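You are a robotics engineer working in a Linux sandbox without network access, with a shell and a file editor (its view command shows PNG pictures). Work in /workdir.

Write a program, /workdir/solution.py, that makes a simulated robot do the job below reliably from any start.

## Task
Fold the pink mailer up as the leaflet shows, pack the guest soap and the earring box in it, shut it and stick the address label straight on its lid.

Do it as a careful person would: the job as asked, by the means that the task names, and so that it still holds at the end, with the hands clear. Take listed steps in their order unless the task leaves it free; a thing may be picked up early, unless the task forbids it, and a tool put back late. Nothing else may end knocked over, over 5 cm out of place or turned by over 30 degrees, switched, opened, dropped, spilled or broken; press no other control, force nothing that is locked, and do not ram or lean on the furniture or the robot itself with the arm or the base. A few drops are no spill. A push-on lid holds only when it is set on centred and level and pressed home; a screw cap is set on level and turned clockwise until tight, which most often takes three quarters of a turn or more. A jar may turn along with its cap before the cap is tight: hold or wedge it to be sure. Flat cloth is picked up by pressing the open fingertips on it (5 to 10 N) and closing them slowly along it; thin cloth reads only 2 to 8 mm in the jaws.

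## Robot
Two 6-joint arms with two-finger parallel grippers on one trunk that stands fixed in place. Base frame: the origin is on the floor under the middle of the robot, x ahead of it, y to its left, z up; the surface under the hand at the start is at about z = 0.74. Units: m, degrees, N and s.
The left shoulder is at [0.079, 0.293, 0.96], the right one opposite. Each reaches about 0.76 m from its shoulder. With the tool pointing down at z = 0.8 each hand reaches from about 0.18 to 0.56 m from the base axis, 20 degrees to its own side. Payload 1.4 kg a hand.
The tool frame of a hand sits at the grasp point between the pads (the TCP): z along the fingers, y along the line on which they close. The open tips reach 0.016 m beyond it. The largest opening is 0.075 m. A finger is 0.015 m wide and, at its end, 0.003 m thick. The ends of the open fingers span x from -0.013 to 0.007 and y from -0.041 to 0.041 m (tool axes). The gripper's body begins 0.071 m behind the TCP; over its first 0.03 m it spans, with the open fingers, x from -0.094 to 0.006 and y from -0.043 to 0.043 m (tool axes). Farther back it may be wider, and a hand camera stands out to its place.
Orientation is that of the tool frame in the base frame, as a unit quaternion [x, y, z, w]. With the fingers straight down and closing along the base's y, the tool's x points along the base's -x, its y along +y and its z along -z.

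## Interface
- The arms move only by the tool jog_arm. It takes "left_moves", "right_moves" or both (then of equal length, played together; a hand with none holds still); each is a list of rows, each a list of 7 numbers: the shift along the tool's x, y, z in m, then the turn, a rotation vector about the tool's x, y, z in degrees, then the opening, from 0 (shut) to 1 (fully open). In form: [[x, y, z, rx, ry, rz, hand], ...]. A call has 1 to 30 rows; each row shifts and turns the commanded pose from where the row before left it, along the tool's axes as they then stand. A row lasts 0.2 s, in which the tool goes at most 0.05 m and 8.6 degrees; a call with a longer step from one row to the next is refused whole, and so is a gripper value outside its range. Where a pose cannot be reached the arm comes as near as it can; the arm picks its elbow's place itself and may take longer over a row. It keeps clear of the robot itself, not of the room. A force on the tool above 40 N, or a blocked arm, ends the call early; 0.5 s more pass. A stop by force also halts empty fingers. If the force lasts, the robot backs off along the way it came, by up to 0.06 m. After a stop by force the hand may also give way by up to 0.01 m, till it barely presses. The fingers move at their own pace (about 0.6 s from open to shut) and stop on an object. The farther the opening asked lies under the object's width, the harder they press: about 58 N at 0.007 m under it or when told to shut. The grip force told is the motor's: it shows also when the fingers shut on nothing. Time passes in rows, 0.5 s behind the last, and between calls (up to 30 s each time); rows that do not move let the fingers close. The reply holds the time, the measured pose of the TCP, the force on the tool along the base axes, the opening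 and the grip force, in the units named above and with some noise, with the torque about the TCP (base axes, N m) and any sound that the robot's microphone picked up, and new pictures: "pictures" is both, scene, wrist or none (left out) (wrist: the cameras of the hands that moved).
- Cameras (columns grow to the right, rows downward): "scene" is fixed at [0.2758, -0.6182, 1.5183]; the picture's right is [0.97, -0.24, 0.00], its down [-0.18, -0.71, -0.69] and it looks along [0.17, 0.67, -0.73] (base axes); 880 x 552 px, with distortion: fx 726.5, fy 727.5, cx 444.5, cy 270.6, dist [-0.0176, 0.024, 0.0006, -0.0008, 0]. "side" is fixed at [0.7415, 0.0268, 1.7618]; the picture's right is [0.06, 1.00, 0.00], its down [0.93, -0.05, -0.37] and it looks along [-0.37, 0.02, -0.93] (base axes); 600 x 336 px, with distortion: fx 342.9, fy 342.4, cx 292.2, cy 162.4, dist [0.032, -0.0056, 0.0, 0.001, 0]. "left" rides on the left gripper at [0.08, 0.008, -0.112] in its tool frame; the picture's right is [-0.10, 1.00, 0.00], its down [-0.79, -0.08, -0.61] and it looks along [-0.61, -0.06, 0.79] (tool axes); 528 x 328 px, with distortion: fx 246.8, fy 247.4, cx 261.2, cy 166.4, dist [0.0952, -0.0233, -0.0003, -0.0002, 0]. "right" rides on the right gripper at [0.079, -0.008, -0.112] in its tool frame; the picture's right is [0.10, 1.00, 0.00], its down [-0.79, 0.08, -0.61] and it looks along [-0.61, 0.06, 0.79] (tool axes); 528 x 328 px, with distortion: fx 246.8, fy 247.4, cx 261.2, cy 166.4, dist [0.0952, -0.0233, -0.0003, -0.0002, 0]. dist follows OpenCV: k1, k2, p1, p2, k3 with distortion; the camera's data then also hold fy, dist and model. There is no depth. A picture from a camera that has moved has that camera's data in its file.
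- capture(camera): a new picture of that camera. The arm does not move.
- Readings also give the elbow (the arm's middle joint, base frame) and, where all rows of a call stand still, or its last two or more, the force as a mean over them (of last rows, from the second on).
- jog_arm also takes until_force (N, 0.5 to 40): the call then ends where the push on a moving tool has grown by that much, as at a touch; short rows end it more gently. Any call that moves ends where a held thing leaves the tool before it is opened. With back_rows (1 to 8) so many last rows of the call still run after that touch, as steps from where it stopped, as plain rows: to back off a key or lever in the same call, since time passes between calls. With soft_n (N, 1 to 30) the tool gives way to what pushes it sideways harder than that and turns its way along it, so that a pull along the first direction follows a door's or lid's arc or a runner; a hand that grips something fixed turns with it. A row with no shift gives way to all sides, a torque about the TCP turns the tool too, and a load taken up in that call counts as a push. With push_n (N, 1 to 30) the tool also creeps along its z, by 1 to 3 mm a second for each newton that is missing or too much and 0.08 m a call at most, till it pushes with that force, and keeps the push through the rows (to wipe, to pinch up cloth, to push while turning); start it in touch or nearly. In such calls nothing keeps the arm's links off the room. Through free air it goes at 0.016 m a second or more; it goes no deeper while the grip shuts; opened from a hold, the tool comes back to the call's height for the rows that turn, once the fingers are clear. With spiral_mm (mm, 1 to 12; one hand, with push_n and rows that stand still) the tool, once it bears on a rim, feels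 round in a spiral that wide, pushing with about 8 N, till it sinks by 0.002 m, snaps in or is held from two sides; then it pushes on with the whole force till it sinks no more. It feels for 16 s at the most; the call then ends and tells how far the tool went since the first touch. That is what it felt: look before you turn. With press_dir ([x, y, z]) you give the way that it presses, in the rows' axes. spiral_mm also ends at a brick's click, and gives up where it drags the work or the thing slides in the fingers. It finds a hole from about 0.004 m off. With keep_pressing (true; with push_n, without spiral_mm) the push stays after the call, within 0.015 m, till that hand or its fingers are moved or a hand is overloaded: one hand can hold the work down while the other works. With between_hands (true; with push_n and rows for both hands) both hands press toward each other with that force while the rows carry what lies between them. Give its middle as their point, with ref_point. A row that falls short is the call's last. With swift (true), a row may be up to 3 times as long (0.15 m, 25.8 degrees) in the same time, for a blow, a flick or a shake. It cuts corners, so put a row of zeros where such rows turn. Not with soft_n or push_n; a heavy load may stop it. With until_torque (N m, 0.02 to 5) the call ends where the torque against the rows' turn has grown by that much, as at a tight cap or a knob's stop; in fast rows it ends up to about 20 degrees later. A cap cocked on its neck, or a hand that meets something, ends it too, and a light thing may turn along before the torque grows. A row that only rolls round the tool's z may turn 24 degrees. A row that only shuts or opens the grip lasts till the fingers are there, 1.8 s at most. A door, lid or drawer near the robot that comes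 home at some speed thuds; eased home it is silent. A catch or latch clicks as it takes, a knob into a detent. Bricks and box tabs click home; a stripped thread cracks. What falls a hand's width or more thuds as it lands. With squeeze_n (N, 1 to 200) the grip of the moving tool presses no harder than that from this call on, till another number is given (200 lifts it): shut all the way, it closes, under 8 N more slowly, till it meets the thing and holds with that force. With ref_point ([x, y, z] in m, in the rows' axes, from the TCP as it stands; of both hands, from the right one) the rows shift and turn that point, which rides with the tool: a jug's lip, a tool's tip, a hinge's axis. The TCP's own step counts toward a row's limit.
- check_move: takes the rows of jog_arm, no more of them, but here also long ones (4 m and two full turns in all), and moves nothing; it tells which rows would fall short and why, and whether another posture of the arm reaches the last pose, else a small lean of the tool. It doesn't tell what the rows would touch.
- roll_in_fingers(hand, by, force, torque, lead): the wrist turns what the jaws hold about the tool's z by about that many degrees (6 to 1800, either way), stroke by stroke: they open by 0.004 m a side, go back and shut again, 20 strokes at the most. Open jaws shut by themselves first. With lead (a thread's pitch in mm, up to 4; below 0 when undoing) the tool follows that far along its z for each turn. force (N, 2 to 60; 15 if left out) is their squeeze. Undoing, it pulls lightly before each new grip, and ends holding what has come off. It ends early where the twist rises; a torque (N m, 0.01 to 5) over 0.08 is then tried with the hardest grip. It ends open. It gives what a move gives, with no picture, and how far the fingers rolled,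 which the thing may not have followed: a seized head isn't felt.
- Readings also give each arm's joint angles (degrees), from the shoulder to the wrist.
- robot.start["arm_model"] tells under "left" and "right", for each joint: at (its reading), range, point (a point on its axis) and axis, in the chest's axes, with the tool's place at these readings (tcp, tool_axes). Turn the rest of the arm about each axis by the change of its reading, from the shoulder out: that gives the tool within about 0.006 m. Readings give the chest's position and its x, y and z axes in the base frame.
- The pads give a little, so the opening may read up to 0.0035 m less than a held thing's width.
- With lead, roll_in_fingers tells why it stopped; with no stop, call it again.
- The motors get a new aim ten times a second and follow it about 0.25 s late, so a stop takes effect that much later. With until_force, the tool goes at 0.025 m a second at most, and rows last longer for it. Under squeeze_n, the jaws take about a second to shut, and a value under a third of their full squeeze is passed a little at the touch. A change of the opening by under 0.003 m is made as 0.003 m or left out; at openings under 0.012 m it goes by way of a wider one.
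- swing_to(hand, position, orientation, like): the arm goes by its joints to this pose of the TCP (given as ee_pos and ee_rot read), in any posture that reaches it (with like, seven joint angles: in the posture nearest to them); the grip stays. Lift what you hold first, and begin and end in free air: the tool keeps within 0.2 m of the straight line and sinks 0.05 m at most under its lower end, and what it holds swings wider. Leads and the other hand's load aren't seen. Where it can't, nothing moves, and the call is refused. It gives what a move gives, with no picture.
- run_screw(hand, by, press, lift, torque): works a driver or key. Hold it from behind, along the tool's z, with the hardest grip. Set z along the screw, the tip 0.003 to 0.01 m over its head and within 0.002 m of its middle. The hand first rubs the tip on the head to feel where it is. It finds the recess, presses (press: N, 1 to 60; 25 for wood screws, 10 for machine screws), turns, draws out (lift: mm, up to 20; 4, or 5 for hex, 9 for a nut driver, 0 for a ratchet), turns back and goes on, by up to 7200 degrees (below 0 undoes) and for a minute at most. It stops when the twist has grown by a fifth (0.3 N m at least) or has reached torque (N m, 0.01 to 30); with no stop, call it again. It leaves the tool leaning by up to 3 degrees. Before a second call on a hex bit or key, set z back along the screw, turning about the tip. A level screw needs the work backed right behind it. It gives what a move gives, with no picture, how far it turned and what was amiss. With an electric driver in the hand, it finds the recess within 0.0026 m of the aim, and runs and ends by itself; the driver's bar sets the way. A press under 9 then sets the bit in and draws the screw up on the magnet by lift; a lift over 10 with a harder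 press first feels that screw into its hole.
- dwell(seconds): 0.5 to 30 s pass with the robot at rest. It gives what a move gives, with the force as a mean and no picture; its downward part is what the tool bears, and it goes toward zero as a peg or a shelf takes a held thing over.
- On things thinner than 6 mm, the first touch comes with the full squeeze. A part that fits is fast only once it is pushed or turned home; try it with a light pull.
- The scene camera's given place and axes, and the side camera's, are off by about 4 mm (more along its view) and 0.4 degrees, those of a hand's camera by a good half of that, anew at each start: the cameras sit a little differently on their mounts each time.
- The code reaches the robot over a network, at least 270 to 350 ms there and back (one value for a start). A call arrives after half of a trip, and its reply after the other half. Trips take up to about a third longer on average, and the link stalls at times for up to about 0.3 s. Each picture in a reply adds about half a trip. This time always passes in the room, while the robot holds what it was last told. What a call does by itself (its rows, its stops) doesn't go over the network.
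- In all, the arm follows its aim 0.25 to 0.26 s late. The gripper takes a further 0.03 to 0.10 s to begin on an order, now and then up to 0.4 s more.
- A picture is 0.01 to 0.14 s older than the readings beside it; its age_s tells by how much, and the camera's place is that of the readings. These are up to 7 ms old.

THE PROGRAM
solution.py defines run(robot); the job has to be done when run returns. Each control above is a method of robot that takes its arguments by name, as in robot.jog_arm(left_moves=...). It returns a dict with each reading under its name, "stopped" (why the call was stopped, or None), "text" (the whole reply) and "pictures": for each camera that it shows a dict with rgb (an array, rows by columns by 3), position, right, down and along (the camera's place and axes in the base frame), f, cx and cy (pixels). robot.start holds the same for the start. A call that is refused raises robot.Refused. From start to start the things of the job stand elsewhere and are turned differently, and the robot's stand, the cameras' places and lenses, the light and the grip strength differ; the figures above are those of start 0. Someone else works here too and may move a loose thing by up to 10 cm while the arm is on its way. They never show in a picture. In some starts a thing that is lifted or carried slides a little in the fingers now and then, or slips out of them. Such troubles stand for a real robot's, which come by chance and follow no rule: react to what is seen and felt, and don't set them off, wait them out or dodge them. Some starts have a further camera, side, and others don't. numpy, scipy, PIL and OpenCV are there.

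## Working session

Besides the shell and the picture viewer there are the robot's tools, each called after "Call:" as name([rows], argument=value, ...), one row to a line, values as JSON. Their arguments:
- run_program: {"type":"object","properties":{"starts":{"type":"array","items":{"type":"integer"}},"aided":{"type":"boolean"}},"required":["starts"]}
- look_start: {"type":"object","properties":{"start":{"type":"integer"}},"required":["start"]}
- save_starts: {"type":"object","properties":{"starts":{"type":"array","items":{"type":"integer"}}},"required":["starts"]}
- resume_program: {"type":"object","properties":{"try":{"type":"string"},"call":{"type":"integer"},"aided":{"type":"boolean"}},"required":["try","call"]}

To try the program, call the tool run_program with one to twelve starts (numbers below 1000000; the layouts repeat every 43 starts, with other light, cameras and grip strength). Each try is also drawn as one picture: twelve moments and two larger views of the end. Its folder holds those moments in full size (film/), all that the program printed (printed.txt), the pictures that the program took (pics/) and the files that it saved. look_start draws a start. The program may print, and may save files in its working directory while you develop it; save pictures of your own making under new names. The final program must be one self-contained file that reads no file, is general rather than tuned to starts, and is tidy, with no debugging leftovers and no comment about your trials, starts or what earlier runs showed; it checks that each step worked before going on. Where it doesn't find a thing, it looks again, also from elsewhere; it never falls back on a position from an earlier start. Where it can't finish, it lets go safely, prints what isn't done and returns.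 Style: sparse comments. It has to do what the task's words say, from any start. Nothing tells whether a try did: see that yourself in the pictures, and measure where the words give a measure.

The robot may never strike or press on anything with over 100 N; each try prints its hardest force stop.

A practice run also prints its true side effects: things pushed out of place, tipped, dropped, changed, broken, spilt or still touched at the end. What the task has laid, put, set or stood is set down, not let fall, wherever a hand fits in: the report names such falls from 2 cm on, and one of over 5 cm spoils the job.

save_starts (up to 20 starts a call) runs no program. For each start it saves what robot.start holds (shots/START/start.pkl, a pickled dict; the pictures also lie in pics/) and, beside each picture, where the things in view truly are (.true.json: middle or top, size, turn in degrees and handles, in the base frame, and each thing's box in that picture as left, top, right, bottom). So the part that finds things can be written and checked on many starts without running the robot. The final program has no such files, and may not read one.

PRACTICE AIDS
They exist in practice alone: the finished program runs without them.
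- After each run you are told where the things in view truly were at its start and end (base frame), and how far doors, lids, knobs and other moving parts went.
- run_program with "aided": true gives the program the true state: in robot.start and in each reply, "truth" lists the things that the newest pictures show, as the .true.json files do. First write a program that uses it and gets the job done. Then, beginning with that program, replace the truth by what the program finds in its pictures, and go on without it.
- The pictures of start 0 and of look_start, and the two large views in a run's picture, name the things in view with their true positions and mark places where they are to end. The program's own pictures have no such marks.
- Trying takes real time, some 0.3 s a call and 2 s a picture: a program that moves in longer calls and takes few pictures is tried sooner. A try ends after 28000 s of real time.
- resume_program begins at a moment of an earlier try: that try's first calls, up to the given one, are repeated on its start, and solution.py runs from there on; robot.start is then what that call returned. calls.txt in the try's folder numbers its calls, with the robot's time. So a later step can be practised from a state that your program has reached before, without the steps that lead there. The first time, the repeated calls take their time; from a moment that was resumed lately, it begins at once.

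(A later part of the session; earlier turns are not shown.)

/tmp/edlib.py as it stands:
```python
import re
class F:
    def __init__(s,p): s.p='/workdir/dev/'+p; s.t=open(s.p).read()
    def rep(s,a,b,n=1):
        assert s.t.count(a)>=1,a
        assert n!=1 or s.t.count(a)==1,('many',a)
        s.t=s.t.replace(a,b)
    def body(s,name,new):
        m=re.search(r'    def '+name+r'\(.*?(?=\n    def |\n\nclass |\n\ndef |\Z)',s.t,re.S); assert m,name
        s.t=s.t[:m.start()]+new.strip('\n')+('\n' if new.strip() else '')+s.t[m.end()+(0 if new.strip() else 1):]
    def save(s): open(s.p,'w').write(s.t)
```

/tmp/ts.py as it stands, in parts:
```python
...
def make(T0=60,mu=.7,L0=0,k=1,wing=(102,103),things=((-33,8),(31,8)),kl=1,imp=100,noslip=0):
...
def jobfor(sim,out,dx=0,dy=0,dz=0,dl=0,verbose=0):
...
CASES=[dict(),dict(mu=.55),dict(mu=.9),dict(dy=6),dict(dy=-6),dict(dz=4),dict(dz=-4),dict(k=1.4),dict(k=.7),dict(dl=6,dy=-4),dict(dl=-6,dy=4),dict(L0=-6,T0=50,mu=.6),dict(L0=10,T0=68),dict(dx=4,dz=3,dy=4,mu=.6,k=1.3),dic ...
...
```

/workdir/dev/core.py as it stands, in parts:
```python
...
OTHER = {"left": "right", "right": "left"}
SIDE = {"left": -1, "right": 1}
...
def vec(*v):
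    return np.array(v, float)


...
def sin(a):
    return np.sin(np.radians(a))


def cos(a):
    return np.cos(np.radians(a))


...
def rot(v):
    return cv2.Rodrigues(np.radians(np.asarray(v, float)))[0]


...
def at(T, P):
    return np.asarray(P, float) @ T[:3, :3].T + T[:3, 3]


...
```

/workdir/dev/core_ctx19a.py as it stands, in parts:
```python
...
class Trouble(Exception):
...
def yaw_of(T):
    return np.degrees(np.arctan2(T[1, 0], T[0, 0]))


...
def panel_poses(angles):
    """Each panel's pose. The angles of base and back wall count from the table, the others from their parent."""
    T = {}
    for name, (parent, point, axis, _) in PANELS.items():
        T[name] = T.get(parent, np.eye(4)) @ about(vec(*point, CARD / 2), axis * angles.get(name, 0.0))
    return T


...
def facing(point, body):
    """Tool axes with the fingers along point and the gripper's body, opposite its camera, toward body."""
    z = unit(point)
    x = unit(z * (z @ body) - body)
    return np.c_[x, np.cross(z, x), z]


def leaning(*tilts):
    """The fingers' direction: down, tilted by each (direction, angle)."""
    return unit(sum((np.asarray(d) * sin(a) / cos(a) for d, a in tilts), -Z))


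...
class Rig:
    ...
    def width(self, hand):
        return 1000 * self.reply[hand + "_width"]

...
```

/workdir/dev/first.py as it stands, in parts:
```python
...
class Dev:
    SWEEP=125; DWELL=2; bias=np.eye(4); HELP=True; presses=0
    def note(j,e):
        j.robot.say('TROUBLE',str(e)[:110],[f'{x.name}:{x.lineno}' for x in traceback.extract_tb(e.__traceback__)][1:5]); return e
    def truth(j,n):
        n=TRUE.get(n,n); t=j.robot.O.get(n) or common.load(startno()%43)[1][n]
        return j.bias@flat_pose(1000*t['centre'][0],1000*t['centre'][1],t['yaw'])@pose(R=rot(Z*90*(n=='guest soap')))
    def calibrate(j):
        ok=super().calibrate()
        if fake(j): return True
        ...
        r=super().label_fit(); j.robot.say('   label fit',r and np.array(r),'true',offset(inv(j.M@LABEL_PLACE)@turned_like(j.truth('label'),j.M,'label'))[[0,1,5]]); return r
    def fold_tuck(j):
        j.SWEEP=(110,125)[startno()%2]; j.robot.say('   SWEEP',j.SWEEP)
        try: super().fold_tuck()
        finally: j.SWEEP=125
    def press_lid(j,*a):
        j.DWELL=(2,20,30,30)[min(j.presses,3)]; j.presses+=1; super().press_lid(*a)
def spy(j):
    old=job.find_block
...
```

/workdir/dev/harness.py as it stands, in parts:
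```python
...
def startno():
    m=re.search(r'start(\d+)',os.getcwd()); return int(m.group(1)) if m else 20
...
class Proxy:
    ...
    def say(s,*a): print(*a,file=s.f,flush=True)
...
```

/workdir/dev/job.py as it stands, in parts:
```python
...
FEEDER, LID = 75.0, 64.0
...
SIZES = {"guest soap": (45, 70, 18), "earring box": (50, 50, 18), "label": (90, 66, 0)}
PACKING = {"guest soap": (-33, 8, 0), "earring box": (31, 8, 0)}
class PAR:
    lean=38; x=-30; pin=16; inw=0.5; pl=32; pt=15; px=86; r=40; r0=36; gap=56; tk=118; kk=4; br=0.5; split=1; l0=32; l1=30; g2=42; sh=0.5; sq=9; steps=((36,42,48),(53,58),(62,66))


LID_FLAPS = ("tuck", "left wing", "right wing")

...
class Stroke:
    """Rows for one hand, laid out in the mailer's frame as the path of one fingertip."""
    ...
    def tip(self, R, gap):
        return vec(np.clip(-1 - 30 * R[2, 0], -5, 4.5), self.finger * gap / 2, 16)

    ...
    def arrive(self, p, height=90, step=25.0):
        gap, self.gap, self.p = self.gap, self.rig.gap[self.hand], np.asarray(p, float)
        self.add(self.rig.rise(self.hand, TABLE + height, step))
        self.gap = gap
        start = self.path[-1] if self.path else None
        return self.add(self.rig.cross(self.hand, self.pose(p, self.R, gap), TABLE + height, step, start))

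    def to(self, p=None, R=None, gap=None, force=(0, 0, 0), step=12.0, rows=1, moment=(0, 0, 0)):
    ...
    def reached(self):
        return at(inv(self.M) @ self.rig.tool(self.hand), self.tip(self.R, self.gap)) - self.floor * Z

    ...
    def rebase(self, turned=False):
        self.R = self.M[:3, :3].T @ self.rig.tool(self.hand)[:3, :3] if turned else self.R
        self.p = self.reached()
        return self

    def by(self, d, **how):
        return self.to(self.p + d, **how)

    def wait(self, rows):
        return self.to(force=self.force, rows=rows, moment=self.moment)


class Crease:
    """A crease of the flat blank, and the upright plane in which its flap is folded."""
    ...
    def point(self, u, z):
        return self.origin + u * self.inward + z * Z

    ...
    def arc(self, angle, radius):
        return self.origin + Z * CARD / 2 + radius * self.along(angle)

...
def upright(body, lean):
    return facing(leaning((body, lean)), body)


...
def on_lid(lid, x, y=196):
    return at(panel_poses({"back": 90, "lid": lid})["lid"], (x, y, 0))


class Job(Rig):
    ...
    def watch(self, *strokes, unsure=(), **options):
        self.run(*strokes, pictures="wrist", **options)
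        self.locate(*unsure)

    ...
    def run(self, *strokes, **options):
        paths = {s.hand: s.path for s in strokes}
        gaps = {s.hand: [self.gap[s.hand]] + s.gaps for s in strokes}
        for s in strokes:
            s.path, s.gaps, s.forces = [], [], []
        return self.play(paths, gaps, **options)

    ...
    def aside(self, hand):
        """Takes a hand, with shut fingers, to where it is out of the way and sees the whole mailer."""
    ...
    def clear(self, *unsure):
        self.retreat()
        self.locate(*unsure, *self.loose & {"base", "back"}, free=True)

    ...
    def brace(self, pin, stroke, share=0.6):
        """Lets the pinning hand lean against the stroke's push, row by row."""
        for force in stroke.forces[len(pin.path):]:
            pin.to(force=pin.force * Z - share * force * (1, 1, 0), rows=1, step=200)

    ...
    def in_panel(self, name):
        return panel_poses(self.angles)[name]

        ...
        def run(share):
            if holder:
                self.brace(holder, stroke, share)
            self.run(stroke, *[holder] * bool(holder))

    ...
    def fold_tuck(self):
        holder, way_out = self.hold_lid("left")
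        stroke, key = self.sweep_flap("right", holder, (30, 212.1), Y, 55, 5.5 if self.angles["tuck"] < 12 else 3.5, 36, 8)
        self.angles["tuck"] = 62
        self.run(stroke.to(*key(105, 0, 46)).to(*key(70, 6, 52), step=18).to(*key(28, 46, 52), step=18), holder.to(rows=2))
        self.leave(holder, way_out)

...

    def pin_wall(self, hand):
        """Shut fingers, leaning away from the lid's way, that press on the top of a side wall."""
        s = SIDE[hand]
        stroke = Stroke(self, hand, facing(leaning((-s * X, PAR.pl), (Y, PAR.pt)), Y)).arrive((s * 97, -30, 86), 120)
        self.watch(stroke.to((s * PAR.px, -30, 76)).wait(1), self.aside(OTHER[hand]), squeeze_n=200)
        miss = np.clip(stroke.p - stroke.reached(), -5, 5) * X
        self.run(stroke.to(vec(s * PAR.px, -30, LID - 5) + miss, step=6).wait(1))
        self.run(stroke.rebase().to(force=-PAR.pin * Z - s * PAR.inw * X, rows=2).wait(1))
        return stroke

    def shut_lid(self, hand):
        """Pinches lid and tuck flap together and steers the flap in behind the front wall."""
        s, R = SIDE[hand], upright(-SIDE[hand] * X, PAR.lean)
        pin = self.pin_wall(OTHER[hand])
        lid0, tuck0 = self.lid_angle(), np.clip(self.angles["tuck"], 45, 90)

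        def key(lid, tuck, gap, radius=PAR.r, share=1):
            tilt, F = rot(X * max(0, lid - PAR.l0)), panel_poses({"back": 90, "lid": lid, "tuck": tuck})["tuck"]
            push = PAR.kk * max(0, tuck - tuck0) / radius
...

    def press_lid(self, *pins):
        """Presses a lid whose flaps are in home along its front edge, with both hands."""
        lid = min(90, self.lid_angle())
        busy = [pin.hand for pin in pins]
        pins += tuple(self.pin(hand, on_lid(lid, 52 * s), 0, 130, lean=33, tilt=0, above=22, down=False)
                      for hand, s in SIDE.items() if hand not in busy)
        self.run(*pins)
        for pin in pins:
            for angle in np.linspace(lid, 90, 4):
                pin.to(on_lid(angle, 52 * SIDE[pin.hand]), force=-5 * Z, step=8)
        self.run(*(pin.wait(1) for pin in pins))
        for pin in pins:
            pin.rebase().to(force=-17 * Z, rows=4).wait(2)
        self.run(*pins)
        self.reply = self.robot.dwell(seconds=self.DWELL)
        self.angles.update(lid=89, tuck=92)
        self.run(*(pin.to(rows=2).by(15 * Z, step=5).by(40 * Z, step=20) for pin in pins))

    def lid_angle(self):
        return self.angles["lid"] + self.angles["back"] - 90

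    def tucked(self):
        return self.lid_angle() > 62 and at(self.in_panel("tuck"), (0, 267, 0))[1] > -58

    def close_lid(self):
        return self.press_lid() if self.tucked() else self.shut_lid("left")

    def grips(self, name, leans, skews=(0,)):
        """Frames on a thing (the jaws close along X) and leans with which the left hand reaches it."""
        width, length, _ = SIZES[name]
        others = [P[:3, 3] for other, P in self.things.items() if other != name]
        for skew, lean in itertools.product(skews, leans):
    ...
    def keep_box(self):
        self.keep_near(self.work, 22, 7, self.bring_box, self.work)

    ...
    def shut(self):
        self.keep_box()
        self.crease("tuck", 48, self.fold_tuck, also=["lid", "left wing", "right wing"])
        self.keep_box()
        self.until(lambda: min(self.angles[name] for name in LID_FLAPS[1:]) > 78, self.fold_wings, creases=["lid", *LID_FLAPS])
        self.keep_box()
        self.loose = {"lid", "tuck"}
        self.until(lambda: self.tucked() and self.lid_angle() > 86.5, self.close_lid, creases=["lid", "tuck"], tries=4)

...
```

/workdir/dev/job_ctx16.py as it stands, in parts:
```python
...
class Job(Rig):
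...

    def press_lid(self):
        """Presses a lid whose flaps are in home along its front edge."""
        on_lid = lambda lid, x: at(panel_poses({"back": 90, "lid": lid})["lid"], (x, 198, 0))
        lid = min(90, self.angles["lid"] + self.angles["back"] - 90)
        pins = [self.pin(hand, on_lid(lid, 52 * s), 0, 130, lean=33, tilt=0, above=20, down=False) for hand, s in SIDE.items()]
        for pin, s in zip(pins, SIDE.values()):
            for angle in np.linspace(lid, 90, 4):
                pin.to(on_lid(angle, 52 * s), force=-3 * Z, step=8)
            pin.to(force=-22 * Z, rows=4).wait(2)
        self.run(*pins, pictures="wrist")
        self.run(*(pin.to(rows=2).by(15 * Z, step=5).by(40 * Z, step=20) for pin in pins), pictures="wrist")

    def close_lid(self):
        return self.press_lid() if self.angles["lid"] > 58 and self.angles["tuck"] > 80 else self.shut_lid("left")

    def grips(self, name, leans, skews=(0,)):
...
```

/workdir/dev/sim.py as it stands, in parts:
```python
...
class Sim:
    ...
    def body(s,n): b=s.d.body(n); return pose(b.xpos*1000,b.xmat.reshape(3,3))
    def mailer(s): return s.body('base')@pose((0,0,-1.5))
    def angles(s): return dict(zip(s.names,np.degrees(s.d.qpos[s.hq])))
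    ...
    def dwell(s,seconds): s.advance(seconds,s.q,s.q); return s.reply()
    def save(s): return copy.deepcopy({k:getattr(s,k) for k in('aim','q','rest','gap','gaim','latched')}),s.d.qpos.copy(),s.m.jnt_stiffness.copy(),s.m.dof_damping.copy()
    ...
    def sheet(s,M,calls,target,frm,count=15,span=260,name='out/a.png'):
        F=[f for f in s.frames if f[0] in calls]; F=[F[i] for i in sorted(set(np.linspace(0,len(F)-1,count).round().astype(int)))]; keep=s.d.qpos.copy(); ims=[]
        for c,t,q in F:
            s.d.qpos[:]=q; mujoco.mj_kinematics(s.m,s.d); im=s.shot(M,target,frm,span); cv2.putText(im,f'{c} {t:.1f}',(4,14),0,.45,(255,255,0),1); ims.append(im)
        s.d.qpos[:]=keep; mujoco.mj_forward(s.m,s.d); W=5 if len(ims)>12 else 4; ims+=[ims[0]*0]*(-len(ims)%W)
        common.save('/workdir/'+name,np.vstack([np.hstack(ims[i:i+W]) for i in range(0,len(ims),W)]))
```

```bash
cd /workdir; cat > /tmp/e1.py <<'EOF'
import sys; sys.path.insert(0,'/tmp')
from edlib import F
import re
f=F('job.py')
f.t=re.sub(r'class PAR:\n.*\n\n\n','',f.t)
f.rep('"guest soap": (-33, 8, 0)','"guest soap": (-33, 10, 0)')
f.body('pin_wall','''
    def pin_wall(self, hand):
        """Shut fingers, leaning away from the lid's way, that press on the top of a side wall."""
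        s = SIDE[hand]
        stroke = Stroke(self, hand, facing(leaning((-s * X, 32), (Y, 15)), Y)).arrive((s * 99, -30, 86), 120)
        self.watch(stroke.to((s * 87, -30, 76)).wait(1), self.aside(OTHER[hand]), squeeze_n=200)
        for _ in range(2):
            miss = np.clip(vec(s * 87, 0, 0) - stroke.reached(), -5, 5) * X
            self.run(stroke.to(vec(s * 87, -30, LID - 5) + miss, step=6).wait(1))
            self.run(stroke.rebase().to(force=-16 * Z - s * 0.5 * X, rows=2).wait(1))
            if stroke.reached()[2] > LID - 11:
                return stroke
            self.watch(stroke.to(rows=1).to((s * 87, -30, 76), step=8).wait(1))
        raise Trouble("the fingers slid off a side wall")
''')
f.body('shut_lid','''
    def open_lid(self, hand):
        """Pushes a lid that has sunk with its tuck flap outside back up, by that flap's edge."""
        s, pin = SIDE[hand], self.pin_wall(OTHER[hand])
        lid = Crease((s * -20, 51.5), Y, 100)
        _, y, z = at(self.in_panel("tuck"), (0, 267, 0)) - lid.point(0, LID)
        radius, start = np.hypot(y, z), np.degrees(np.arctan2(z, -y))
        edge = lambda angle, radius: lid.arc(max(angle, 8), radius) + (LID - 12) * Z
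        stroke = Stroke(self, hand, upright(-s * X, 25)).arrive(edge(start, radius) - 20 * Y, 190)
        stroke.to(edge(start, radius)).to(edge(start + 3, min(radius - 8, 116)), force=2 * Y, step=6)
        for angle in np.linspace(start + 8, 92, 7):
            stroke.to(edge(angle, 116), force=2 * Y)
        self.run(stroke.wait(4))
        self.angles.update(lid=12, tuck=68)
        self.run(stroke.by(vec(0, -35, 10)).by(vec(0, -35, 20), step=20), pin.to(force=pin.force * Z, rows=2))
        self.run(pin.to(rows=2).by(vec(-s * 20, 0, 20)))

    def shut_lid(self, hand):
        """Pinches lid and tuck flap together and steers the flap in behind the front wall."""
        s, R = SIDE[hand], upright(-SIDE[hand] * X, 38)
        pin = self.pin_wall(OTHER[hand])
        lid0, tuck0 = self.lid_angle(), np.clip(self.angles["tuck"], 45, 90)

        def key(lid, tuck, gap, radius=40, share=1):
            """The front finger on the flap, with the force that both creases need."""
            tilt, F = rot(X * max(0, lid - 32)), panel_poses({"back": 90, "lid": lid, "tuck": tuck})["tuck"]
            push = 4 * max(0, tuck - tuck0) / radius
            drag = (4 * min(lid - lid0, 12 + 0.45 * lid) - push * (radius + 100 * cos(tuck))) / (100 * sin(tuck))
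            force = share * F[:3, :3] @ (push * Z + max(drag, -0.5 * push) * Y)
            return at(F, (-s * 30, 212.1 + radius, 0)) + tilt[:, 1] * gap / 2, tilt @ R, gap, force

        p, axes, *_ = key(lid0, tuck0, 56, 33)
        stroke = Stroke(self, hand, axes, gap=56).arrive(p + 30 * Z, 205).wait(1).to(p)
        stroke.to(*key(lid0, max(80, tuck0), 56, 34), step=8).to(*key(lid0, 100, 56, 36), step=8)
        self.angles.update(lid=self.angles["lid"] + 6, tuck=108)
        self.watch(stroke.to(*key(lid0 + 3, 118, 56), step=8).wait(1), unsure=["lid", "tuck"])
        if self.angles["tuck"] < 78:
            self.run(stroke.by(50 * Z))
            raise Trouble("the finger missed the tuck flap")
        for angle in np.linspace(lid0 + 6, 30, 5):
            stroke.to(*key(angle, 118, 56))
        self.brace(pin, stroke.wait(1), 0.5)
        self.run(stroke, pin)
        stroke.gap = 0
        for angle, rows in ((30, 5), (36, 1), (42, 1), (48, 1), (53, 1), (58, 1), (62, 1), (67, 2)):
            p, axes, _, force = key(angle, 114, 42, share=0.5)
            stroke.to(p, axes, 0, force, step=9, rows=rows)
        self.brace(pin, stroke.wait(1), 0.5)
        self.run(stroke, pin, squeeze_n=9)
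        self.angles.update(lid=72, tuck=102)
        stroke.rebase(True).gap = self.width(hand)
        self.run(stroke.to(gap=stroke.gap + 14, rows=2).wait(1).by(-45 * stroke.R[:, 2], step=15), pin.to(force=pin.force * Z, rows=2))
        self.run(pin.to(rows=2).by(vec(-s * 20, 0, 20)))
''')
f.body('press_lid','''
    def press_lid(self):
        """Presses a lid whose flaps are in home along its front edge, with both hands, till its crease has set."""
        lid = min(90, self.lid_angle())
        pins = [self.pin(hand, on_lid(lid, 52 * s), 0, 130, lean=33, tilt=0, above=22, down=False) for hand, s in SIDE.items()]
        self.run(*pins, squeeze_n=200)
        for pin in pins:
            for angle in np.linspace(lid, 90, 4):
                pin.to(on_lid(angle, 52 * SIDE[pin.hand]), force=-3 * Z, step=8)
        self.run(*(pin.wait(1) for pin in pins))
        self.run(*(pin.rebase().to(force=-14 * Z, rows=4).wait(2) for pin in pins))
        self.reply = self.robot.dwell(seconds=20)
        self.angles.update(lid=89, tuck=92)
        self.run(*(pin.to(rows=2).by(15 * Z, step=5).by(40 * Z, step=20) for pin in pins))
''')
f.body('tucked','''
    def tucked(self):
        return self.lid_angle() > 62 and (self.lid_angle() > 70 or self.angles["tuck"] > 88)
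''')
f.body('close_lid','''
    def close_lid(self):
        if self.tucked():
            return self.press_lid()
        self.keep_box()
        return self.open_lid("left") if self.lid_angle() > 22 else self.shut_lid("left")
''')
f.rep('''self.close_lid, creases=["lid", "tuck"], tries=4)''','''self.close_lid, creases=["lid", "tuck"], tries=9)''')
f.save()
f=F('first.py')
f.rep('''    def fold_tuck(j):
        j.SWEEP=(110,125)[startno()%2]; j.robot.say('   SWEEP',j.SWEEP)
        try: super().fold_tuck()
        finally: j.SWEEP=125
    def press_lid(j,*a):
        j.DWELL=(2,20,30,30)[min(j.presses,3)]; j.presses+=1; super().press_lid(*a)
''','')
f.rep('SWEEP=125; DWELL=2; bias','bias'); f.rep('; presses=0','')
f.save()
EOF
python3 /tmp/e1.py; cat dev/sim.py
```

```text
"dev only: rough local stand-in (own MuJoCo model) for trying motions quickly"
import sys; sys.path.insert(0,'/workdir/dev')
from core import *
import mujoco, common, copy
LONG={'front':'front wall','back':'back wall','lid':'lid','tuck':'tuck flap'}
for h in HANDS:
    for a,b in (('front ear','front ear'),('back ear','back ear'),('lid wing','wing'),('outer wall','wall'),('wall top','top'),('inner wall','inner')): LONG[f'{h} {b}']=f'{h} {a}'
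PANELS=dict(PANELS); PANELS['back']=('base',*PANELS['back'][1:])
S=lambda v:' '.join(f'{x:.7g}' for x in np.ravel(v))
quat=lambda R:Rotation.from_matrix(R).as_quat()[[3,0,1,2]]
KPM=0.0065; SAT=float(__import__('os').environ.get('SAT',12))
K=vec(270,400,300,17,14,9); PHI=vec(.05,.2,.1,.6,.6,.7)
def prism(shape,z0,z1): return np.array([(x,y,z) for x,y in shape for z in (z0,z1)])/1000
class Sim:
    class Refused(Exception): pass
    links=0
    def trace(s,names,calls):
        for n in names: print(n,' '.join(f'{np.degrees(q[s.hq[s.names.index(n)]]):.0f}' for c,t,q in s.frames if c in calls))
    clearance=staticmethod(lambda *a:(999,))
    def __init__(s,start=20,M=None,seed=0,err=0.0,keep=0.55,mu=1.3,mucard=0.35,tc=0.006,errors=None,things=None,angles=None,impratio=10,noslip=0,low=0,spin=0.01,pics=False):
        st,TR=common.load(start); s.rng=rng=np.random.default_rng(seed); s.st=st; s.keep=keep; s.pics=pics
        class R: start=st
        rig=Rig(R); s.arms=rig.arms; s.aim=dict(rig.aim); s.q={h:s.arms[h].solve(s.aim[h],rig.joints(h)) for h in HANDS}
        s.err=errors or {h:rng.normal(size=6)*err*vec(.4,.3,.3,1,1,1) for h in HANDS}
        t=TR['pink mailer']; M=flat_pose(1000*t['centre'][0],1000*t['centre'][1],t['yaw']) if M is None else M
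        A=[];W=[];ACT=[]
        def mesh(n,V): A.append(f'<mesh name="{n}" vertex="{S(V)}"/>'); return f'type="mesh" mesh="{n}"'
        def panel(name,origin):
            par,pt,ax,shape=PANELS[name]; o=np.zeros(2) if par is None else np.array(pt,float); sh=np.array(shape,float); sh[:,0]=np.clip(sh[:,0],-220,220); sh[:,1]*=.985 if 'top' in name else 1
            area=cv2.contourArea(sh.astype(np.float32))*1e-6; n=name.replace(' ','_')
            if par is None: x=f'<body name="base" pos="{S(at(M,(0,0,1.5))/1000)}" quat="{S(quat(M[:3,:3]))}"><freejoint/>'
            else:
                d=(sh-o)@np.cross(Z,ax)[:2]; L=np.ptp(sh[abs(d)<.01]@ax[:2]); k=KPM*L*(0.5 if 'inner' in name or 'top' in name else 1)
                x=f'<body name="{n}" pos="{S(np.r_[o-origin,0]/1000)}"><joint name="{n}" axis="{S(ax)}" range="{low} 172" stiffness="{k}" damping="{k*0.01}" armature="2e-5" solreflimit="0.004 1"/>'
            G=mesh(n,prism(sh-o,-1.5,1.5)) if par else 'type="box" size=".0933 .0515 .0015"'
            x+=f'<geom name="{n}" {G} mass="{area*0.45}" friction="{mucard}" rgba=".9 .6 .7 1" contype="1" conaffinity="7"/>'
            return x+''.join(panel(c,o) for c in PANELS if PANELS[c][0]==name)+'</body>'
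        W.append(panel('base',np.zeros(2)))
        s.things=things or {n:flat_pose(1000*TR[n]['centre'][0],1000*TR[n]['centre'][1],TR[n]['yaw']) for n in ('guest soap','earring box')}
        for n,size,m,c in (('guest soap',(35,22.5,9),.06,'.9 .8 .3 1'),('earring box',(25,25,9),.02,'.2 .6 .6 1')):
            T=s.things[n]; W.append(f'<body name="{n}" pos="{S(at(T,(0,0,9))/1000)}" quat="{S(quat(T[:3,:3]))}"><freejoint/><geom name="{n}" type="box" size="{S(vec(*size)/1000)}" mass="{m}" friction="0.5" rgba="{c}" contype="1" conaffinity="7"/></body>')
        for h in HANDS:
            arm=s.arms[h]; x='';last=np.zeros(3); P=arm.points
            for i in range(6):
                x+=f'<body gravcomp="1" pos="{S((P[i]-last)/1000)}"><joint name="{h}{i}" axis="{S(arm.axes[i])}" ref="{arm.home[i]}" armature="{(.2,.2,.1,.01,.005,.003)[i]}" damping="{K[i]*0.08}" frictionloss="{K[i]*np.radians(PHI[i])}" solreffriction="0.004 1" solimpfriction="0.99 0.999 0.001"/><inertial pos="0 0 0" mass="{(.5,1,1,.6,.4,.3)[i]}" diaginertia=".001 .001 .001"/>'; last=P[i]
                if 1<=i<5: x+=f'<geom name="{h} link{i}" type="capsule" fromto="0 0 0 {S((P[i+1]-P[i])/1000)}" size="0.036" class="arm" group="1"/>'
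                ACT.append(f'<position joint="{h}{i}" kp="{K[i]}"/>')
            x+=f'<body name="{h}" gravcomp="1" pos="{S((arm.tool[:3,3]-last)/1000)}" quat="{S(quat(arm.tool[:3,:3]))}"><inertial pos="-.04 0 -.1" mass=".5" diaginertia=".001 .001 .001"/>'
            x+=f'<geom name="{h} palm" type="box" pos="-.044 0 -.086" size=".05 .043 .015" class="arm"/><geom name="{h} motor" type="cylinder" pos="-.043 0 -.134" size=".033 .033" class="arm"/><geom name="{h} cam" type="box" pos=".088 0 -.126" size=".014 .02 .012" class="arm"/><geom name="{h} stalk" type="capsule" fromto="0 0 -.125 .075 0 -.128" size=".007" class="arm"/>'
            for k,sg in enumerate((1,-1)):
                x+=f'<body gravcomp="1"><joint name="{h}f{k}" type="slide" axis="0 {sg} 0" range="0 0.0375" armature="0.3" damping="100"/><inertial pos="0 0 -.03" mass=".05" diaginertia="1e-4 1e-4 1e-4"/>'
                for m,secs in enumerate((((16,-6,5.5,3),(11,-10,7,3.4),(0,-18,7,4.6),(-10,-24.5,7.5,6.4)),((-10,-24.5,7.5,6.4),(-71,-65,8,28)))):
                    V=[(xx,sg*y,z) for z,a,b,t in secs for xx in (a,b) for y in (0,t)]
                    x+=f'<geom name="{h} finger{k}{m}" {mesh(f"{h}{k}{m}",np.array(V)/1000)} class="arm"/>'
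                x+='</body>'; ACT.append(f'<position joint="{h}f{k}" kp="16000" forcerange="-58 58"/>')
            W.append(x+'</body>'*7)
        EQ=''.join(f'<joint joint1="{h}f0" joint2="{h}f1" solref="0.004 1"/>' for h in HANDS)
        xml=f'''<mujoco><option timestep="0.001" integrator="implicitfast" cone="elliptic" impratio="{impratio}" noslip_iterations="{noslip}"><flag multiccd="enable"/></option>
<default><geom solref="{tc} 1" solimp="0.95 0.99 0.001"/><default class="arm"><geom contype="2" conaffinity="0" condim="4" friction="{mu} {spin}" rgba=".25 .25 .28 1" mass="0"/></default></default>
<asset>{''.join(A)}</asset><worldbody><geom name="table" type="plane" pos="0 0 .74" size="2 2 1" friction="0.35" contype="4" conaffinity="3" rgba=".8 .65 .4 1"/>{''.join(W)}</worldbody><equality>{EQ}</equality><actuator>{''.join(ACT)}</actuator></mujoco>'''
        s.m=m=mujoco.MjModel.from_xml_string(xml); s.d=d=mujoco.MjData(m)
        s.names=[n for n in PANELS if n!='base']; s.hq=np.array([m.joint(n.replace(' ','_')).qposadr[0] for n in s.names]); s.hj=np.array([m.joint(n.replace(' ','_')).id for n in s.names]); s.rest=np.zeros(len(s.names)); s.sat=np.full(len(s.names),SAT); s.shift=np.zeros(len(s.names))
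        s.jq={h:np.array([m.joint(f'{h}{i}').qposadr[0] for i in range(6)]) for h in HANDS}; s.fq={h:m.joint(h+'f0').qposadr[0] for h in HANDS}
        s.lag={h:[] for h in HANDS}; s.gap={h:75. for h in HANDS}; s.gaim=dict(s.gap); s.squeeze={h:58 for h in HANDS}; s.latched=set(); s.sounds=[]; s.frames=[]; s.film=None; s.hits={}; s.peak=0
        for h in HANDS: d.qpos[s.jq[h]]=np.radians(s.q[h]+s.err[h]); d.qpos[s.fq[h]:s.fq[h]+2]=.0375
        for n,a in (angles or {}).items(): i=s.names.index(n); s.rest[i]=a; d.qpos[s.hq[i]]=np.radians(a)
        s.advance(0.3,s.q,s.q); s.start={**st,**s.reply()}; s.start['pictures']={}
    def advance(s,dur,q0,q1):
        m,d=s.m,s.d; n=int(round(dur/0.01))
        for i in range(n):
            for k,h in enumerate(HANDS):
                s.lag[h].append(q0[h]+(q1[h]-q0[h])*(i+1)/n); s.lag[h]=s.lag[h][-12:]; d.ctrl[8*k:8*k+6]=np.radians(s.lag[h][0]+s.err[h]); s.gap[h]+=np.clip(s.gaim[h]-s.gap[h],-1.25,1.25); d.ctrl[8*k+6:8*k+8]=(s.gap[h]-(3 if s.gaim[h]==0 else 0))/2000
            a=np.degrees(d.qpos[s.hq]); m.qpos_spring[s.hq]=np.radians(a-s.sat*np.tanh((a-s.rest+s.shift)/s.sat)); mujoco.mj_step(m,d,10); a=np.degrees(d.qpos[s.hq])
            free=np.array([n.split()[0] not in s.latched or n.split()[-1] not in('wall','top','inner') for n in s.names]) if s.latched else True
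            s.rest=np.where(free,np.minimum(np.maximum(s.rest,np.where(a>9,s.keep*(a-9),-99)),a+9),s.rest)
            if i%5==0:
                for h in HANDS:
                    I=[s.names.index(f'{h} {x}') for x in('wall','top','inner')]
                    if h not in s.latched and a[I[0]]>80 and a[I].sum()>255:
                        x=at(panel_poses(dict(zip(s.names,a)))[h+' inner'],(SIDE[h]*221,0,1.5))
                        if abs(x[0])>85 and x[2]<6: s.latched.add(h); s.rest[I]=90; m.jnt_stiffness[s.hj[I]]*=20; m.dof_damping[m.jnt_dofadr[s.hj[I]]]*=40; m.dof_armature[m.jnt_dofadr[s.hj[I]]]=3e-4; s.sounds.append('click')
                for c in d.contact[:d.ncon] if s.film is not None else ():
                    a,b=sorted((m.geom(c.geom1).name,m.geom(c.geom2).name),key=lambda n:' ' not in n or not n.startswith(HANDS))
                    if a.startswith(HANDS) and ' ' in a: s.hits[(a.rstrip('01') if 'link' in a else a[:-1] if 'finger' in a else a,b)]=1
        if s.film is not None: s.frames.append((len(s.film),d.time,d.qpos.copy()))
    def linear(s,name,k,band=7):
        "k in N mm/deg, with a friction band"
        i=s.names.index(name); j=s.hj[i]; dof=s.m.jnt_dofadr[j]; s.m.jnt_stiffness[j]=np.degrees(k)/1000; s.m.dof_damping[dof]=np.degrees(k)/1000*0.02; s.m.dof_frictionloss[dof]=k*band/1000
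        s.m.dof_solimp[dof,:3]=(.99,.999,.001); s.m.dof_solref[dof]=(.004,1); s.sat[i]=1000; s.shift[i]=band; s.m.jnt_range[j,0]=-1
    def force(s,h):
        m,d=s.m,s.d; F=np.zeros(3); f=np.zeros(6)
        for i,c in enumerate(d.contact[:d.ncon]):
            for g,sg in ((c.geom1,-1),(c.geom2,1)):
                if m.geom(g).name.startswith(h+' '): mujoco.mj_contactForce(m,d,i,f); F+=sg*c.frame.reshape(3,3).T@f[:3]
        return F
    def body(s,n): b=s.d.body(n); return pose(b.xpos*1000,b.xmat.reshape(3,3))
    def mailer(s): return s.body('base')@pose((0,0,-1.5))
    def angles(s): return dict(zip(s.names,np.degrees(s.d.qpos[s.hq])))
    def reply(s,stopped=None):
        r=dict(clock=s.d.time,stopped=stopped,pictures={},text='')
        for h in HANDS:
            q=np.degrees(s.d.qpos[s.jq[h]])-s.err[h]; T=s.arms[h].forward(q)
            r.update({h+'_ee_pos':T[:3,3]/1000,h+'_ee_rot':Rotation.from_matrix(T[:3,:3]).as_quat(),h+'_joint angles':np.insert(q,2,0),h+'_contact_force':s.force(h),h+'_moment':np.zeros(3),h+'_width':2*s.d.qpos[s.fq[h]]})
        info=lambda n,T:dict(name=n,centre=T[:3,3]/1000,yaw=yaw_of(T),tilt=int(np.degrees(np.arccos(min(1,T[2,2])))))
        r['truth']=[info('pink mailer',s.body('base'))]+[info(n,s.body(n)) for n in s.things]+[dict(name='pink mailer '+LONG[n],now=a) for n,a in s.angles().items()]
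        if s.sounds: r['heard']=' '.join(s.sounds); s.sounds=[]
        if s.hits: r['hits']=' '.join(sorted(f"{a[0]}.{a.split()[1].replace('finger','f')}>{''.join(w[0] for w in b.split('_')).upper()+'g'*('wing' in b) if '_' in b else b[:5]}" for a,b in s.hits)); s.hits={}
        return r
    def jog_arm(s,left_moves=None,right_moves=None,pictures='none',squeeze_n=None):
        rows={h:v for h,v in zip(HANDS,(left_moves,right_moves)) if v}; n=len(next(iter(rows.values()))); assert 0<n<=30
        if s.film is not None: s.film.append(n)
        for h in rows:
            if squeeze_n: k=8*HANDS.index(h); s.m.actuator_forcerange[k+6:k+8]=vec(-1,1)*min(squeeze_n,58)
        s.advance(0.2,s.q,s.q); short=None; near=(999,)
        for i in range(n):
            q=dict(s.q)
            for h,v in rows.items():
                row=np.array(v[i]); assert np.linalg.norm(row[:3])<=0.05 and np.linalg.norm(row[3:6])<=8.6,row
                s.aim[h]=s.aim[h]@nudge(row[:6]*[1000,1000,1000,1,1,1]); s.gaim[h]=row[6]*75
                try: q[h]=s.arms[h].joints_for(s.aim[h],q[h],-0.3)
                except Unreachable: short=f'{h} row {i+1}'
            s.advance(0.2,s.q,q); s.q=q; near=min(near,s.clearance(s.arms,q,s.gap)+(i,)); s.peak=max(s.peak,*(np.linalg.norm(s.force(h)) for h in rows))
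        s.advance(0.45,s.q,s.q); r=s.reply(); s.advance(0.2,s.q,s.q)
        if short: r['out of reach']=short
        if s.peak>38: r['hits']=r.get('hits','')+f' FORCE {s.peak:.0f}'
        if near[0]<32: r['hits']=r.get('hits','')+f' NEAR {near}'
        s.peak=0
        return r
    def swing_to(s,**k): return s.reply()
    def dwell(s,seconds): s.advance(seconds,s.q,s.q); return s.reply()
    def save(s): return copy.deepcopy({k:getattr(s,k) for k in('aim','q','rest','gap','gaim','latched')}),s.d.qpos.copy(),s.m.jnt_stiffness.copy(),s.m.dof_damping.copy()
    def load(s,x): s.lag={h:[] for h in HANDS}; s.__dict__.update(copy.deepcopy(x[0])); s.d.qpos[:]=x[1]; s.d.qvel[:]=0; s.m.jnt_stiffness[:]=x[2]; s.m.dof_damping[:]=x[3]; s.advance(0.05,s.q,s.q)
    def rays(s,eye,V):
        n=len(V); g=np.zeros(n,np.int32); t=np.zeros(n); N=np.zeros(3*n)
        mujoco.mj_multiRay(s.m,s.d,eye/1000,V.ravel(),np.array([1,s.links,0,0,0,0],np.uint8),1,-1,g,t,N,n,10.); N=N.reshape(-1,3)
        return g,t,s.m.geom_rgba[g,:3]*(0.62+0.38*N@unit((-.3,.45,.8)))[:,None]*(g>=0)[:,None]
    def shot(s,M,target,frm,span=260,w=300,hh=225,dist=900):
        eye=at(M,np.array(target)+dist*unit(frm)); z=unit(at(M,target)-eye); x=unit(np.cross(z,Z)); y=np.cross(z,x)
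        u,v=np.meshgrid(np.arange(w)-w/2,np.arange(hh)-hh/2); V=z+(u[...,None]*x+v[...,None]*y)*span/w/dist
        g,t,c=s.rays(eye,V.reshape(-1,3)); im=(c.reshape(hh,w,3)*255).astype(np.uint8); g=g.reshape(hh,w)
        im[:-1,:-1][(g[:-1,:-1]!=g[1:,:-1])|(g[:-1,:-1]!=g[:-1,1:])]//=2
        return im
    def sheet(s,M,calls,target,frm,count=15,span=260,name='out/a.png'):
        F=[f for f in s.frames if f[0] in calls]; F=[F[i] for i in sorted(set(np.linspace(0,len(F)-1,count).round().astype(int)))]; keep=s.d.qpos.copy(); ims=[]
        for c,t,q in F:
            s.d.qpos[:]=q; mujoco.mj_kinematics(s.m,s.d); im=s.shot(M,target,frm,span); cv2.putText(im,f'{c} {t:.1f}',(4,14),0,.45,(255,255,0),1); ims.append(im)
        s.d.qpos[:]=keep; mujoco.mj_forward(s.m,s.d); W=5 if len(ims)>12 else 4; ims+=[ims[0]*0]*(-len(ims)%W)
        common.save('/workdir/'+name,np.vstack([np.hstack(ims[i:i+W]) for i in range(0,len(ims),W)]))
```

```bash
cd /workdir; export OMP_NUM_THREADS=1; cat > /tmp/b3.py <<'EOF'
import sys; sys.path.insert(0,'/tmp')
import ts; from ts import *
def trial(dx=0,dy=0,dz=0,dl=0,verbose=0,film=0,**kw):
    sim=make(**kw); out=[]; j=jobfor(sim,out,dx,dy,dz,dl,verbose); start(sim,j); j.work=M; j.keep_box=lambda:0
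    if film or verbose>1: sim.film=[]
    for _ in range(4):
        if j.tucked(): break
        out.append('|')
        try: j.close_lid()
        except Trouble as e: out.append(str(e))
        j.clear()
    m=inv(M)@sim.mailer(); a=sim.angles(); tip=at(panel_poses(a)['tuck'],(0,267,1.5))
    if film: sim.sheet(M,film,(0,0,100),(-1,-.25,.2),20,300)
    return ('OK ' if tip[1]>-50 and tip[2]<59 else 'NO ')+' '.join(out)+f' M{m[:2,3].round()} {yaw_of(m):.0f}'
ts.trial=trial; ts.PAR=object
if __name__=='__main__':
  for a in sys.argv[1:]:
    kw=eval('dict('+a+')'); n=kw.pop('n',16); import multiprocessing as mp
    cs=CASES[:n]
    with mp.Pool(2) as p: R=p.map(ts.one,[{**c,**kw} for c in cs],1)
    for c,r in zip(cs,R): print(r,c)
    print(kw,sum(r.startswith('OK') for r in R),'/',len(R))
EOF
time python3 /tmp/b3.py "mu=0.8" "mu=0.8,L0=48,T0=66,n=11" 2>&1 | cut -c1-330
```

```text
OK | 0/56 0/55 0/54 15/111 39/108 72/114 72/102 72/102 71/102 M[-2.  2.] -0 {}
OK | 0/56 0/55 0/54 15/111 39/108 72/114 72/102 72/102 71/102 M[-2.  2.] -0 {'mu': 0.55}
OK | 0/56 0/55 0/54 15/111 39/108 72/114 72/102 72/102 71/102 M[-2.  2.] -0 {'mu': 0.9}
OK | 0/56 0/55 0/54 16/112 41/109 77/114 75/101 75/101 74/101 M[-2.  3.] -1 {'dy': 6}
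OK | 0/56 0/55 0/54 14/109 37/106 66/114 69/103 69/103 68/103 M[-3.  1.] -0 {'dy': -6}
OK | 0/56 0/55 0/54 11/109 37/107 70/114 71/102 71/102 71/102 M[0. 1.] -0 {'dz': 4}
OK | 0/56 0/55 0/54 18/113 40/109 73/114 72/102 71/102 71/102 M[-6.  3.] -0 {'dz': -4}
OK | 0/55 0/54 0/54 17/104 40/101 73/107 72/102 72/102 72/102 M[-2.  2.] -0 {'k': 1.4}
OK | 0/57 0/56 0/55 14/114 38/114 72/114 72/102 71/102 71/102 M[-2.  1.] -0 {'k': 0.7}
NO | 0/56 0/55 0/54 6/114 24/114 58/114 54/75 54/74 34/57 | 32/54 31/54 31/54 -26/57 -23/55 -21/54 -20/54 | -19/53 -18/53 -18/53 a pose is out of reach -18/53 | -18/53 -18/53 -18/53 a pose is out of reach -18/53 M[-16.  14.] -8 {'dl': 6, 'dy': -4}
OK | 0/56 0/55 0/54 19/103 48/98 81/102 80/98 79/98 79/98 M[-0.  6.] -2 {'dl': -6, 'dy': 4}
NO | -3/46 -4/45 -4/44 24/94 48/91 81/79 64/53 64/52 47/47 | 44/44 44/44 44/44 -24/43 -20/43 -19/43 -17/43 | -16/43 -16/43 -16/43 a pose is out of reach -15/43 | -15/43 -15/43 -15/43 a pose is out of reach -15/43 M[6. 7.] -5 {'L0': -6, 'T0': 50, 'mu': 0.6}
OK | 7/64 6/63 6/62 14/113 33/113 68/114 67/104 67/104 65/104 M[-2.  1.] -0 {'L0': 10, 'T0': 68}
OK | 0/55 0/54 0/54 15/104 40/102 75/106 74/101 74/101 74/101 M[1. 2.] -1 {'dx': 4, 'dz': 3, 'dy': 4, 'mu': 0.6, 'k': 1.3}
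OK | 0/55 0/54 0/54 19/105 43/100 71/107 71/102 71/102 71/102 M[10.  7.] -3 {'dx': -4, 'dz': -3, 'dy': -4, 'mu': 0.6, 'k': 1.3}
OK | 0/56 0/55 0/54 13/113 37/110 70/114 70/103 69/103 67/104 M[-2.  2.] -0 {'kl': 1.5, 'mu': 0.6}
{'mu': 0.8} 14 / 16
NO | 45/62 44/61 44/60 -29/61 -29/60 -29/60 -28/59 | -28/59 -28/59 -28/59 a pose is out of reach -28/59 | -28/59 -28/59 -28/59 a pose is out of reach -28/59 | -28/59 -28/59 -28/59 a pose is out of reach -28/59 M[11. -3.] -2 {}
NO | 45/62 44/61 44/60 -29/61 -29/60 -29/60 -28/59 | -28/59 -28/59 -28/59 a pose is out of reach -28/59 | -28/59 -28/59 -28/59 a pose is out of reach -28/59 | -28/59 -28/59 -28/59 a pose is out of reach -28/59 M[11. -3.] -2 {'mu': 0.55}
NO | 45/62 44/61 44/60 -29/61 -29/60 -29/60 -28/59 | -28/59 -28/59 -28/59 a pose is out of reach -28/59 | -28/59 -28/59 -28/59 a pose is out of reach -28/59 | -28/59 -28/59 -28/59 a pose is out of reach -28/59 M[11. -3.] -2 {'mu': 0.9}
NO | 45/62 44/61 44/60 -32/60 -31/60 -31/60 -31/59 | -31/59 -31/59 -30/59 a pose is out of reach -30/59 | -30/59 -30/59 -30/59 a pose is out of reach -30/59 | -30/59 -30/59 -30/59 a pose is out of reach -30/59 M[11. -3.] -2 {'dy': 6}
NO | 45/62 44/61 44/60 -27/62 -27/61 -26/60 -26/60 | -26/59 -26/59 -26/59 a pose is out of reach -26/59 | -26/59 -26/59 -26/59 a pose is out of reach -26/59 | -26/59 -26/59 -26/59 a pose is out of reach -26/59 M[11. -3.] -2 {'dy': -6}
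NO | 45/62 44/61 44/60 -29/60 -29/60 -28/59 -28/59 | -28/59 -28/59 -28/59 a pose is out of reach -28/59 | -28/59 -28/59 -28/59 a pose is out of reach -28/59 | -28/59 -28/59 -28/59 a pose is out of reach -28/59 M[19. -6.] -2 {'dz': 4}
NO | 45/62 44/61 44/60 -30/62 -29/61 -29/60 -29/60 | -29/59 -29/59 -29/59 a pose is out of reach -29/59 | -29/59 -29/59 -29/59 a pose is out of reach -29/59 | -28/59 -28/59 -28/59 a pose is out of reach -28/59 M[-2.  1.] -2 {'dz': -4}
NO | 44/61 43/60 43/60 -29/61 -29/60 -28/59 -28/59 | -28/59 -28/59 -28/59 a pose is out of reach -28/59 | -28/59 -28/59 -28/59 a pose is out of reach -28/59 | -28/59 -28/59 -28/59 a pose is out of reach -28/59 M[11. -3.] -2 {'k': 1.4}
NO | 46/63 45/62 45/61 -30/62 -29/61 -29/60 -29/60 | -29/59 -29/59 -29/59 a pose is out of reach -29/59 | -29/59 -29/59 -29/59 a pose is out of reach -29/59 | -29/59 -29/59 -29/59 a pose is out of reach -29/59 M[11. -3.] -2 {'k': 0.7}
NO | 45/62 44/61 44/60 -28/61 -27/60 -27/60 -27/59 | -26/59 -26/59 -26/59 a pose is out of reach -26/59 | -26/59 -26/59 -26/59 a pose is out of reach -26/59 | -26/59 -26/59 -26/59 a pose is out of reach -26/59 M[11. -3.] -2 {'dl': 6, 'dy': -4}
NO | 45/62 44/61 44/60 -31/61 -31/60 -30/60 -30/59 | -30/59 -30/59 -30/59 a pose is out of reach -30/59 | -30/59 -30/59 -30/59 a pose is out of reach -30/59 | -30/59 -30/59 -30/59 a pose is out of reach -30/59 M[11. -3.] -2 {'dl': -6, 'dy': 4}
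{'mu': 0.8, 'L0': 48, 'T0': 66} 0 / 11
real	2m9.350s
user	3m59.315s
sys	0m0.192s
```

```bash
cd /workdir; export OMP_NUM_THREADS=1; cat > /tmp/e2.py <<'EOF'
import sys; sys.path.insert(0,'/tmp')
from edlib import F
f=F('job.py')
f.rep("np.linspace(start + 8, 92, 7)","np.linspace(start + 8, min(114 - self.lid_angle(), 88), 6)")
f.rep("def key(lid, tuck, gap, radius=40, share=1):","def key(lid, tuck, gap, radius=38, share=1):")
f.rep("tilt, F = rot(X * max(0, lid - 32)), panel","tilt, F = rot(X * max(0, lid - 32, -1.3 * lid)), panel")
f.save()
EOF
python3 /tmp/e2.py; time python3 /tmp/b3.py "mu=0.8" "mu=0.8,L0=48,T0=66,n=8" 2>&1 | cut -c1-300
```

```text
OK | 0/56 0/55 0/54 13/111 37/109 70/114 72/102 71/102 71/102 M[-2.  2.] -0 {}
OK | 0/56 0/55 0/54 13/111 37/109 70/114 72/102 71/102 71/102 M[-2.  2.] -0 {'mu': 0.55}
OK | 0/56 0/55 0/54 13/111 37/109 70/114 72/102 71/102 71/102 M[-2.  2.] -0 {'mu': 0.9}
OK | 0/56 0/55 0/54 14/113 40/110 76/114 75/101 74/101 74/101 M[-2.  3.] -1 {'dy': 6}
OK | 0/56 0/55 0/54 12/109 35/107 65/114 68/103 68/103 68/103 M[-3.  1.] -0 {'dy': -6}
OK | 0/56 0/55 0/54 10/109 35/108 68/114 71/102 71/102 71/102 M[0. 1.] -0 {'dz': 4}
OK | 0/56 0/55 0/54 16/113 39/110 72/114 71/102 71/102 71/102 M[-5.  3.] -0 {'dz': -4}
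OK | 0/55 0/54 0/54 16/104 39/102 72/107 72/102 72/102 72/102 M[-2.  2.] -0 {'k': 1.4}
OK | 0/57 0/56 0/55 13/114 37/114 71/114 71/102 71/102 71/102 M[-2.  1.] -0 {'k': 0.7}
NO | 0/56 0/55 0/54 4/113 23/114 57/114 53/75 54/74 33/56 | 32/54 31/54 31/54 -14/61 -10/58 -9/56 -7/54 | -6/54 -6/53 -6/53 -7/58 -6/56 the finger missed the tuck flap -6/54 | -5/54 -5/53 -5/53 -6/58 -6/56 the finger missed the tuck flap -5/54 M[-17.  14.] -8 {'dl': 6, 'dy': -4}
OK | 0/56 0/55 0/54 12/111 46/99 83/104 80/97 80/97 80/98 M[-1.  4.] -1 {'dl': -6, 'dy': 4}
NO | -3/46 -4/45 -4/44 20/99 47/92 81/79 63/53 63/52 46/47 | 44/44 44/44 43/44 -8/50 -4/47 -3/46 -1/44 | -0/44 0/43 0/43 36/45 22/45 the finger missed the tuck flap 19/44 | 18/43 17/43 17/43 39/87 48/88 81/79 63/53 63/52 46/46 M[ 0. 18.] -8 {'L0': -6, 'T0': 50, 'mu': 0.6}
OK | 7/64 6/63 6/62 12/113 32/113 67/114 67/104 66/104 65/104 M[-2.  1.] -0 {'L0': 10, 'T0': 68}
OK | 0/55 0/54 0/54 13/105 39/103 74/106 74/101 74/101 74/101 M[1. 2.] -1 {'dx': 4, 'dz': 3, 'dy': 4, 'mu': 0.6, 'k': 1.3}
OK | 0/55 0/54 0/54 18/106 41/101 70/108 71/102 71/102 71/102 M[12.  8.] -3 {'dx': -4, 'dz': -3, 'dy': -4, 'mu': 0.6, 'k': 1.3}
OK | 0/56 0/55 0/54 11/113 36/111 69/114 70/103 69/103 67/104 M[-2.  2.] -0 {'kl': 1.5, 'mu': 0.6}
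{'mu': 0.8} 14 / 16
OK | 45/62 44/61 44/60 -11/64 -11/62 -10/61 -10/60 | -10/59 -10/59 -9/59 -4/114 35/112 68/114 70/103 70/103 70/103 M[-4.  2.] -0 {}
OK | 45/62 44/61 44/60 -11/64 -11/62 -10/61 -10/60 | -10/59 -10/59 -9/59 -4/114 35/112 68/114 70/103 70/103 70/103 M[-4.  2.] -0 {'mu': 0.55}
OK | 45/62 44/61 44/60 -11/64 -11/62 -10/61 -10/60 | -10/59 -10/59 -9/59 -4/114 35/112 68/114 70/103 70/103 70/103 M[-4.  2.] -0 {'mu': 0.9}
OK | 45/62 44/61 44/60 -14/64 -13/62 -13/61 -13/60 | -12/59 -12/59 -12/59 -10/114 37/113 74/114 74/101 73/101 73/102 M[-4.  4.] -1 {'dy': 6}
OK | 45/62 44/61 44/60 -8/65 -8/63 -7/61 -7/60 | -7/60 -6/59 -6/59 2/114 34/109 64/114 67/104 67/104 66/104 M[-5.  2.] -0 {'dy': -6}
OK | 45/62 44/61 44/60 -11/63 -10/62 -10/61 -9/60 | -9/59 -9/59 -9/59 -5/111 32/111 66/114 69/103 68/103 67/104 M[0. 1.] -0 {'dz': 4}
OK | 45/62 44/61 44/60 -11/64 -11/62 -10/61 -10/60 | -10/59 -10/59 -10/59 0/114 37/113 70/114 71/103 70/103 70/103 M[-11.   5.] -0 {'dz': -4}
OK | 44/61 43/60 43/60 -11/64 -11/61 -10/60 -10/59 | -10/59 -10/59 -9/59 -4/112 36/106 68/114 70/103 70/103 70/103 M[-4.  3.] -0 {'k': 1.4}
{'mu': 0.8, 'L0': 48, 'T0': 66} 8 / 8
real	2m5.301s
user	4m2.096s
sys	0m0.217s
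```

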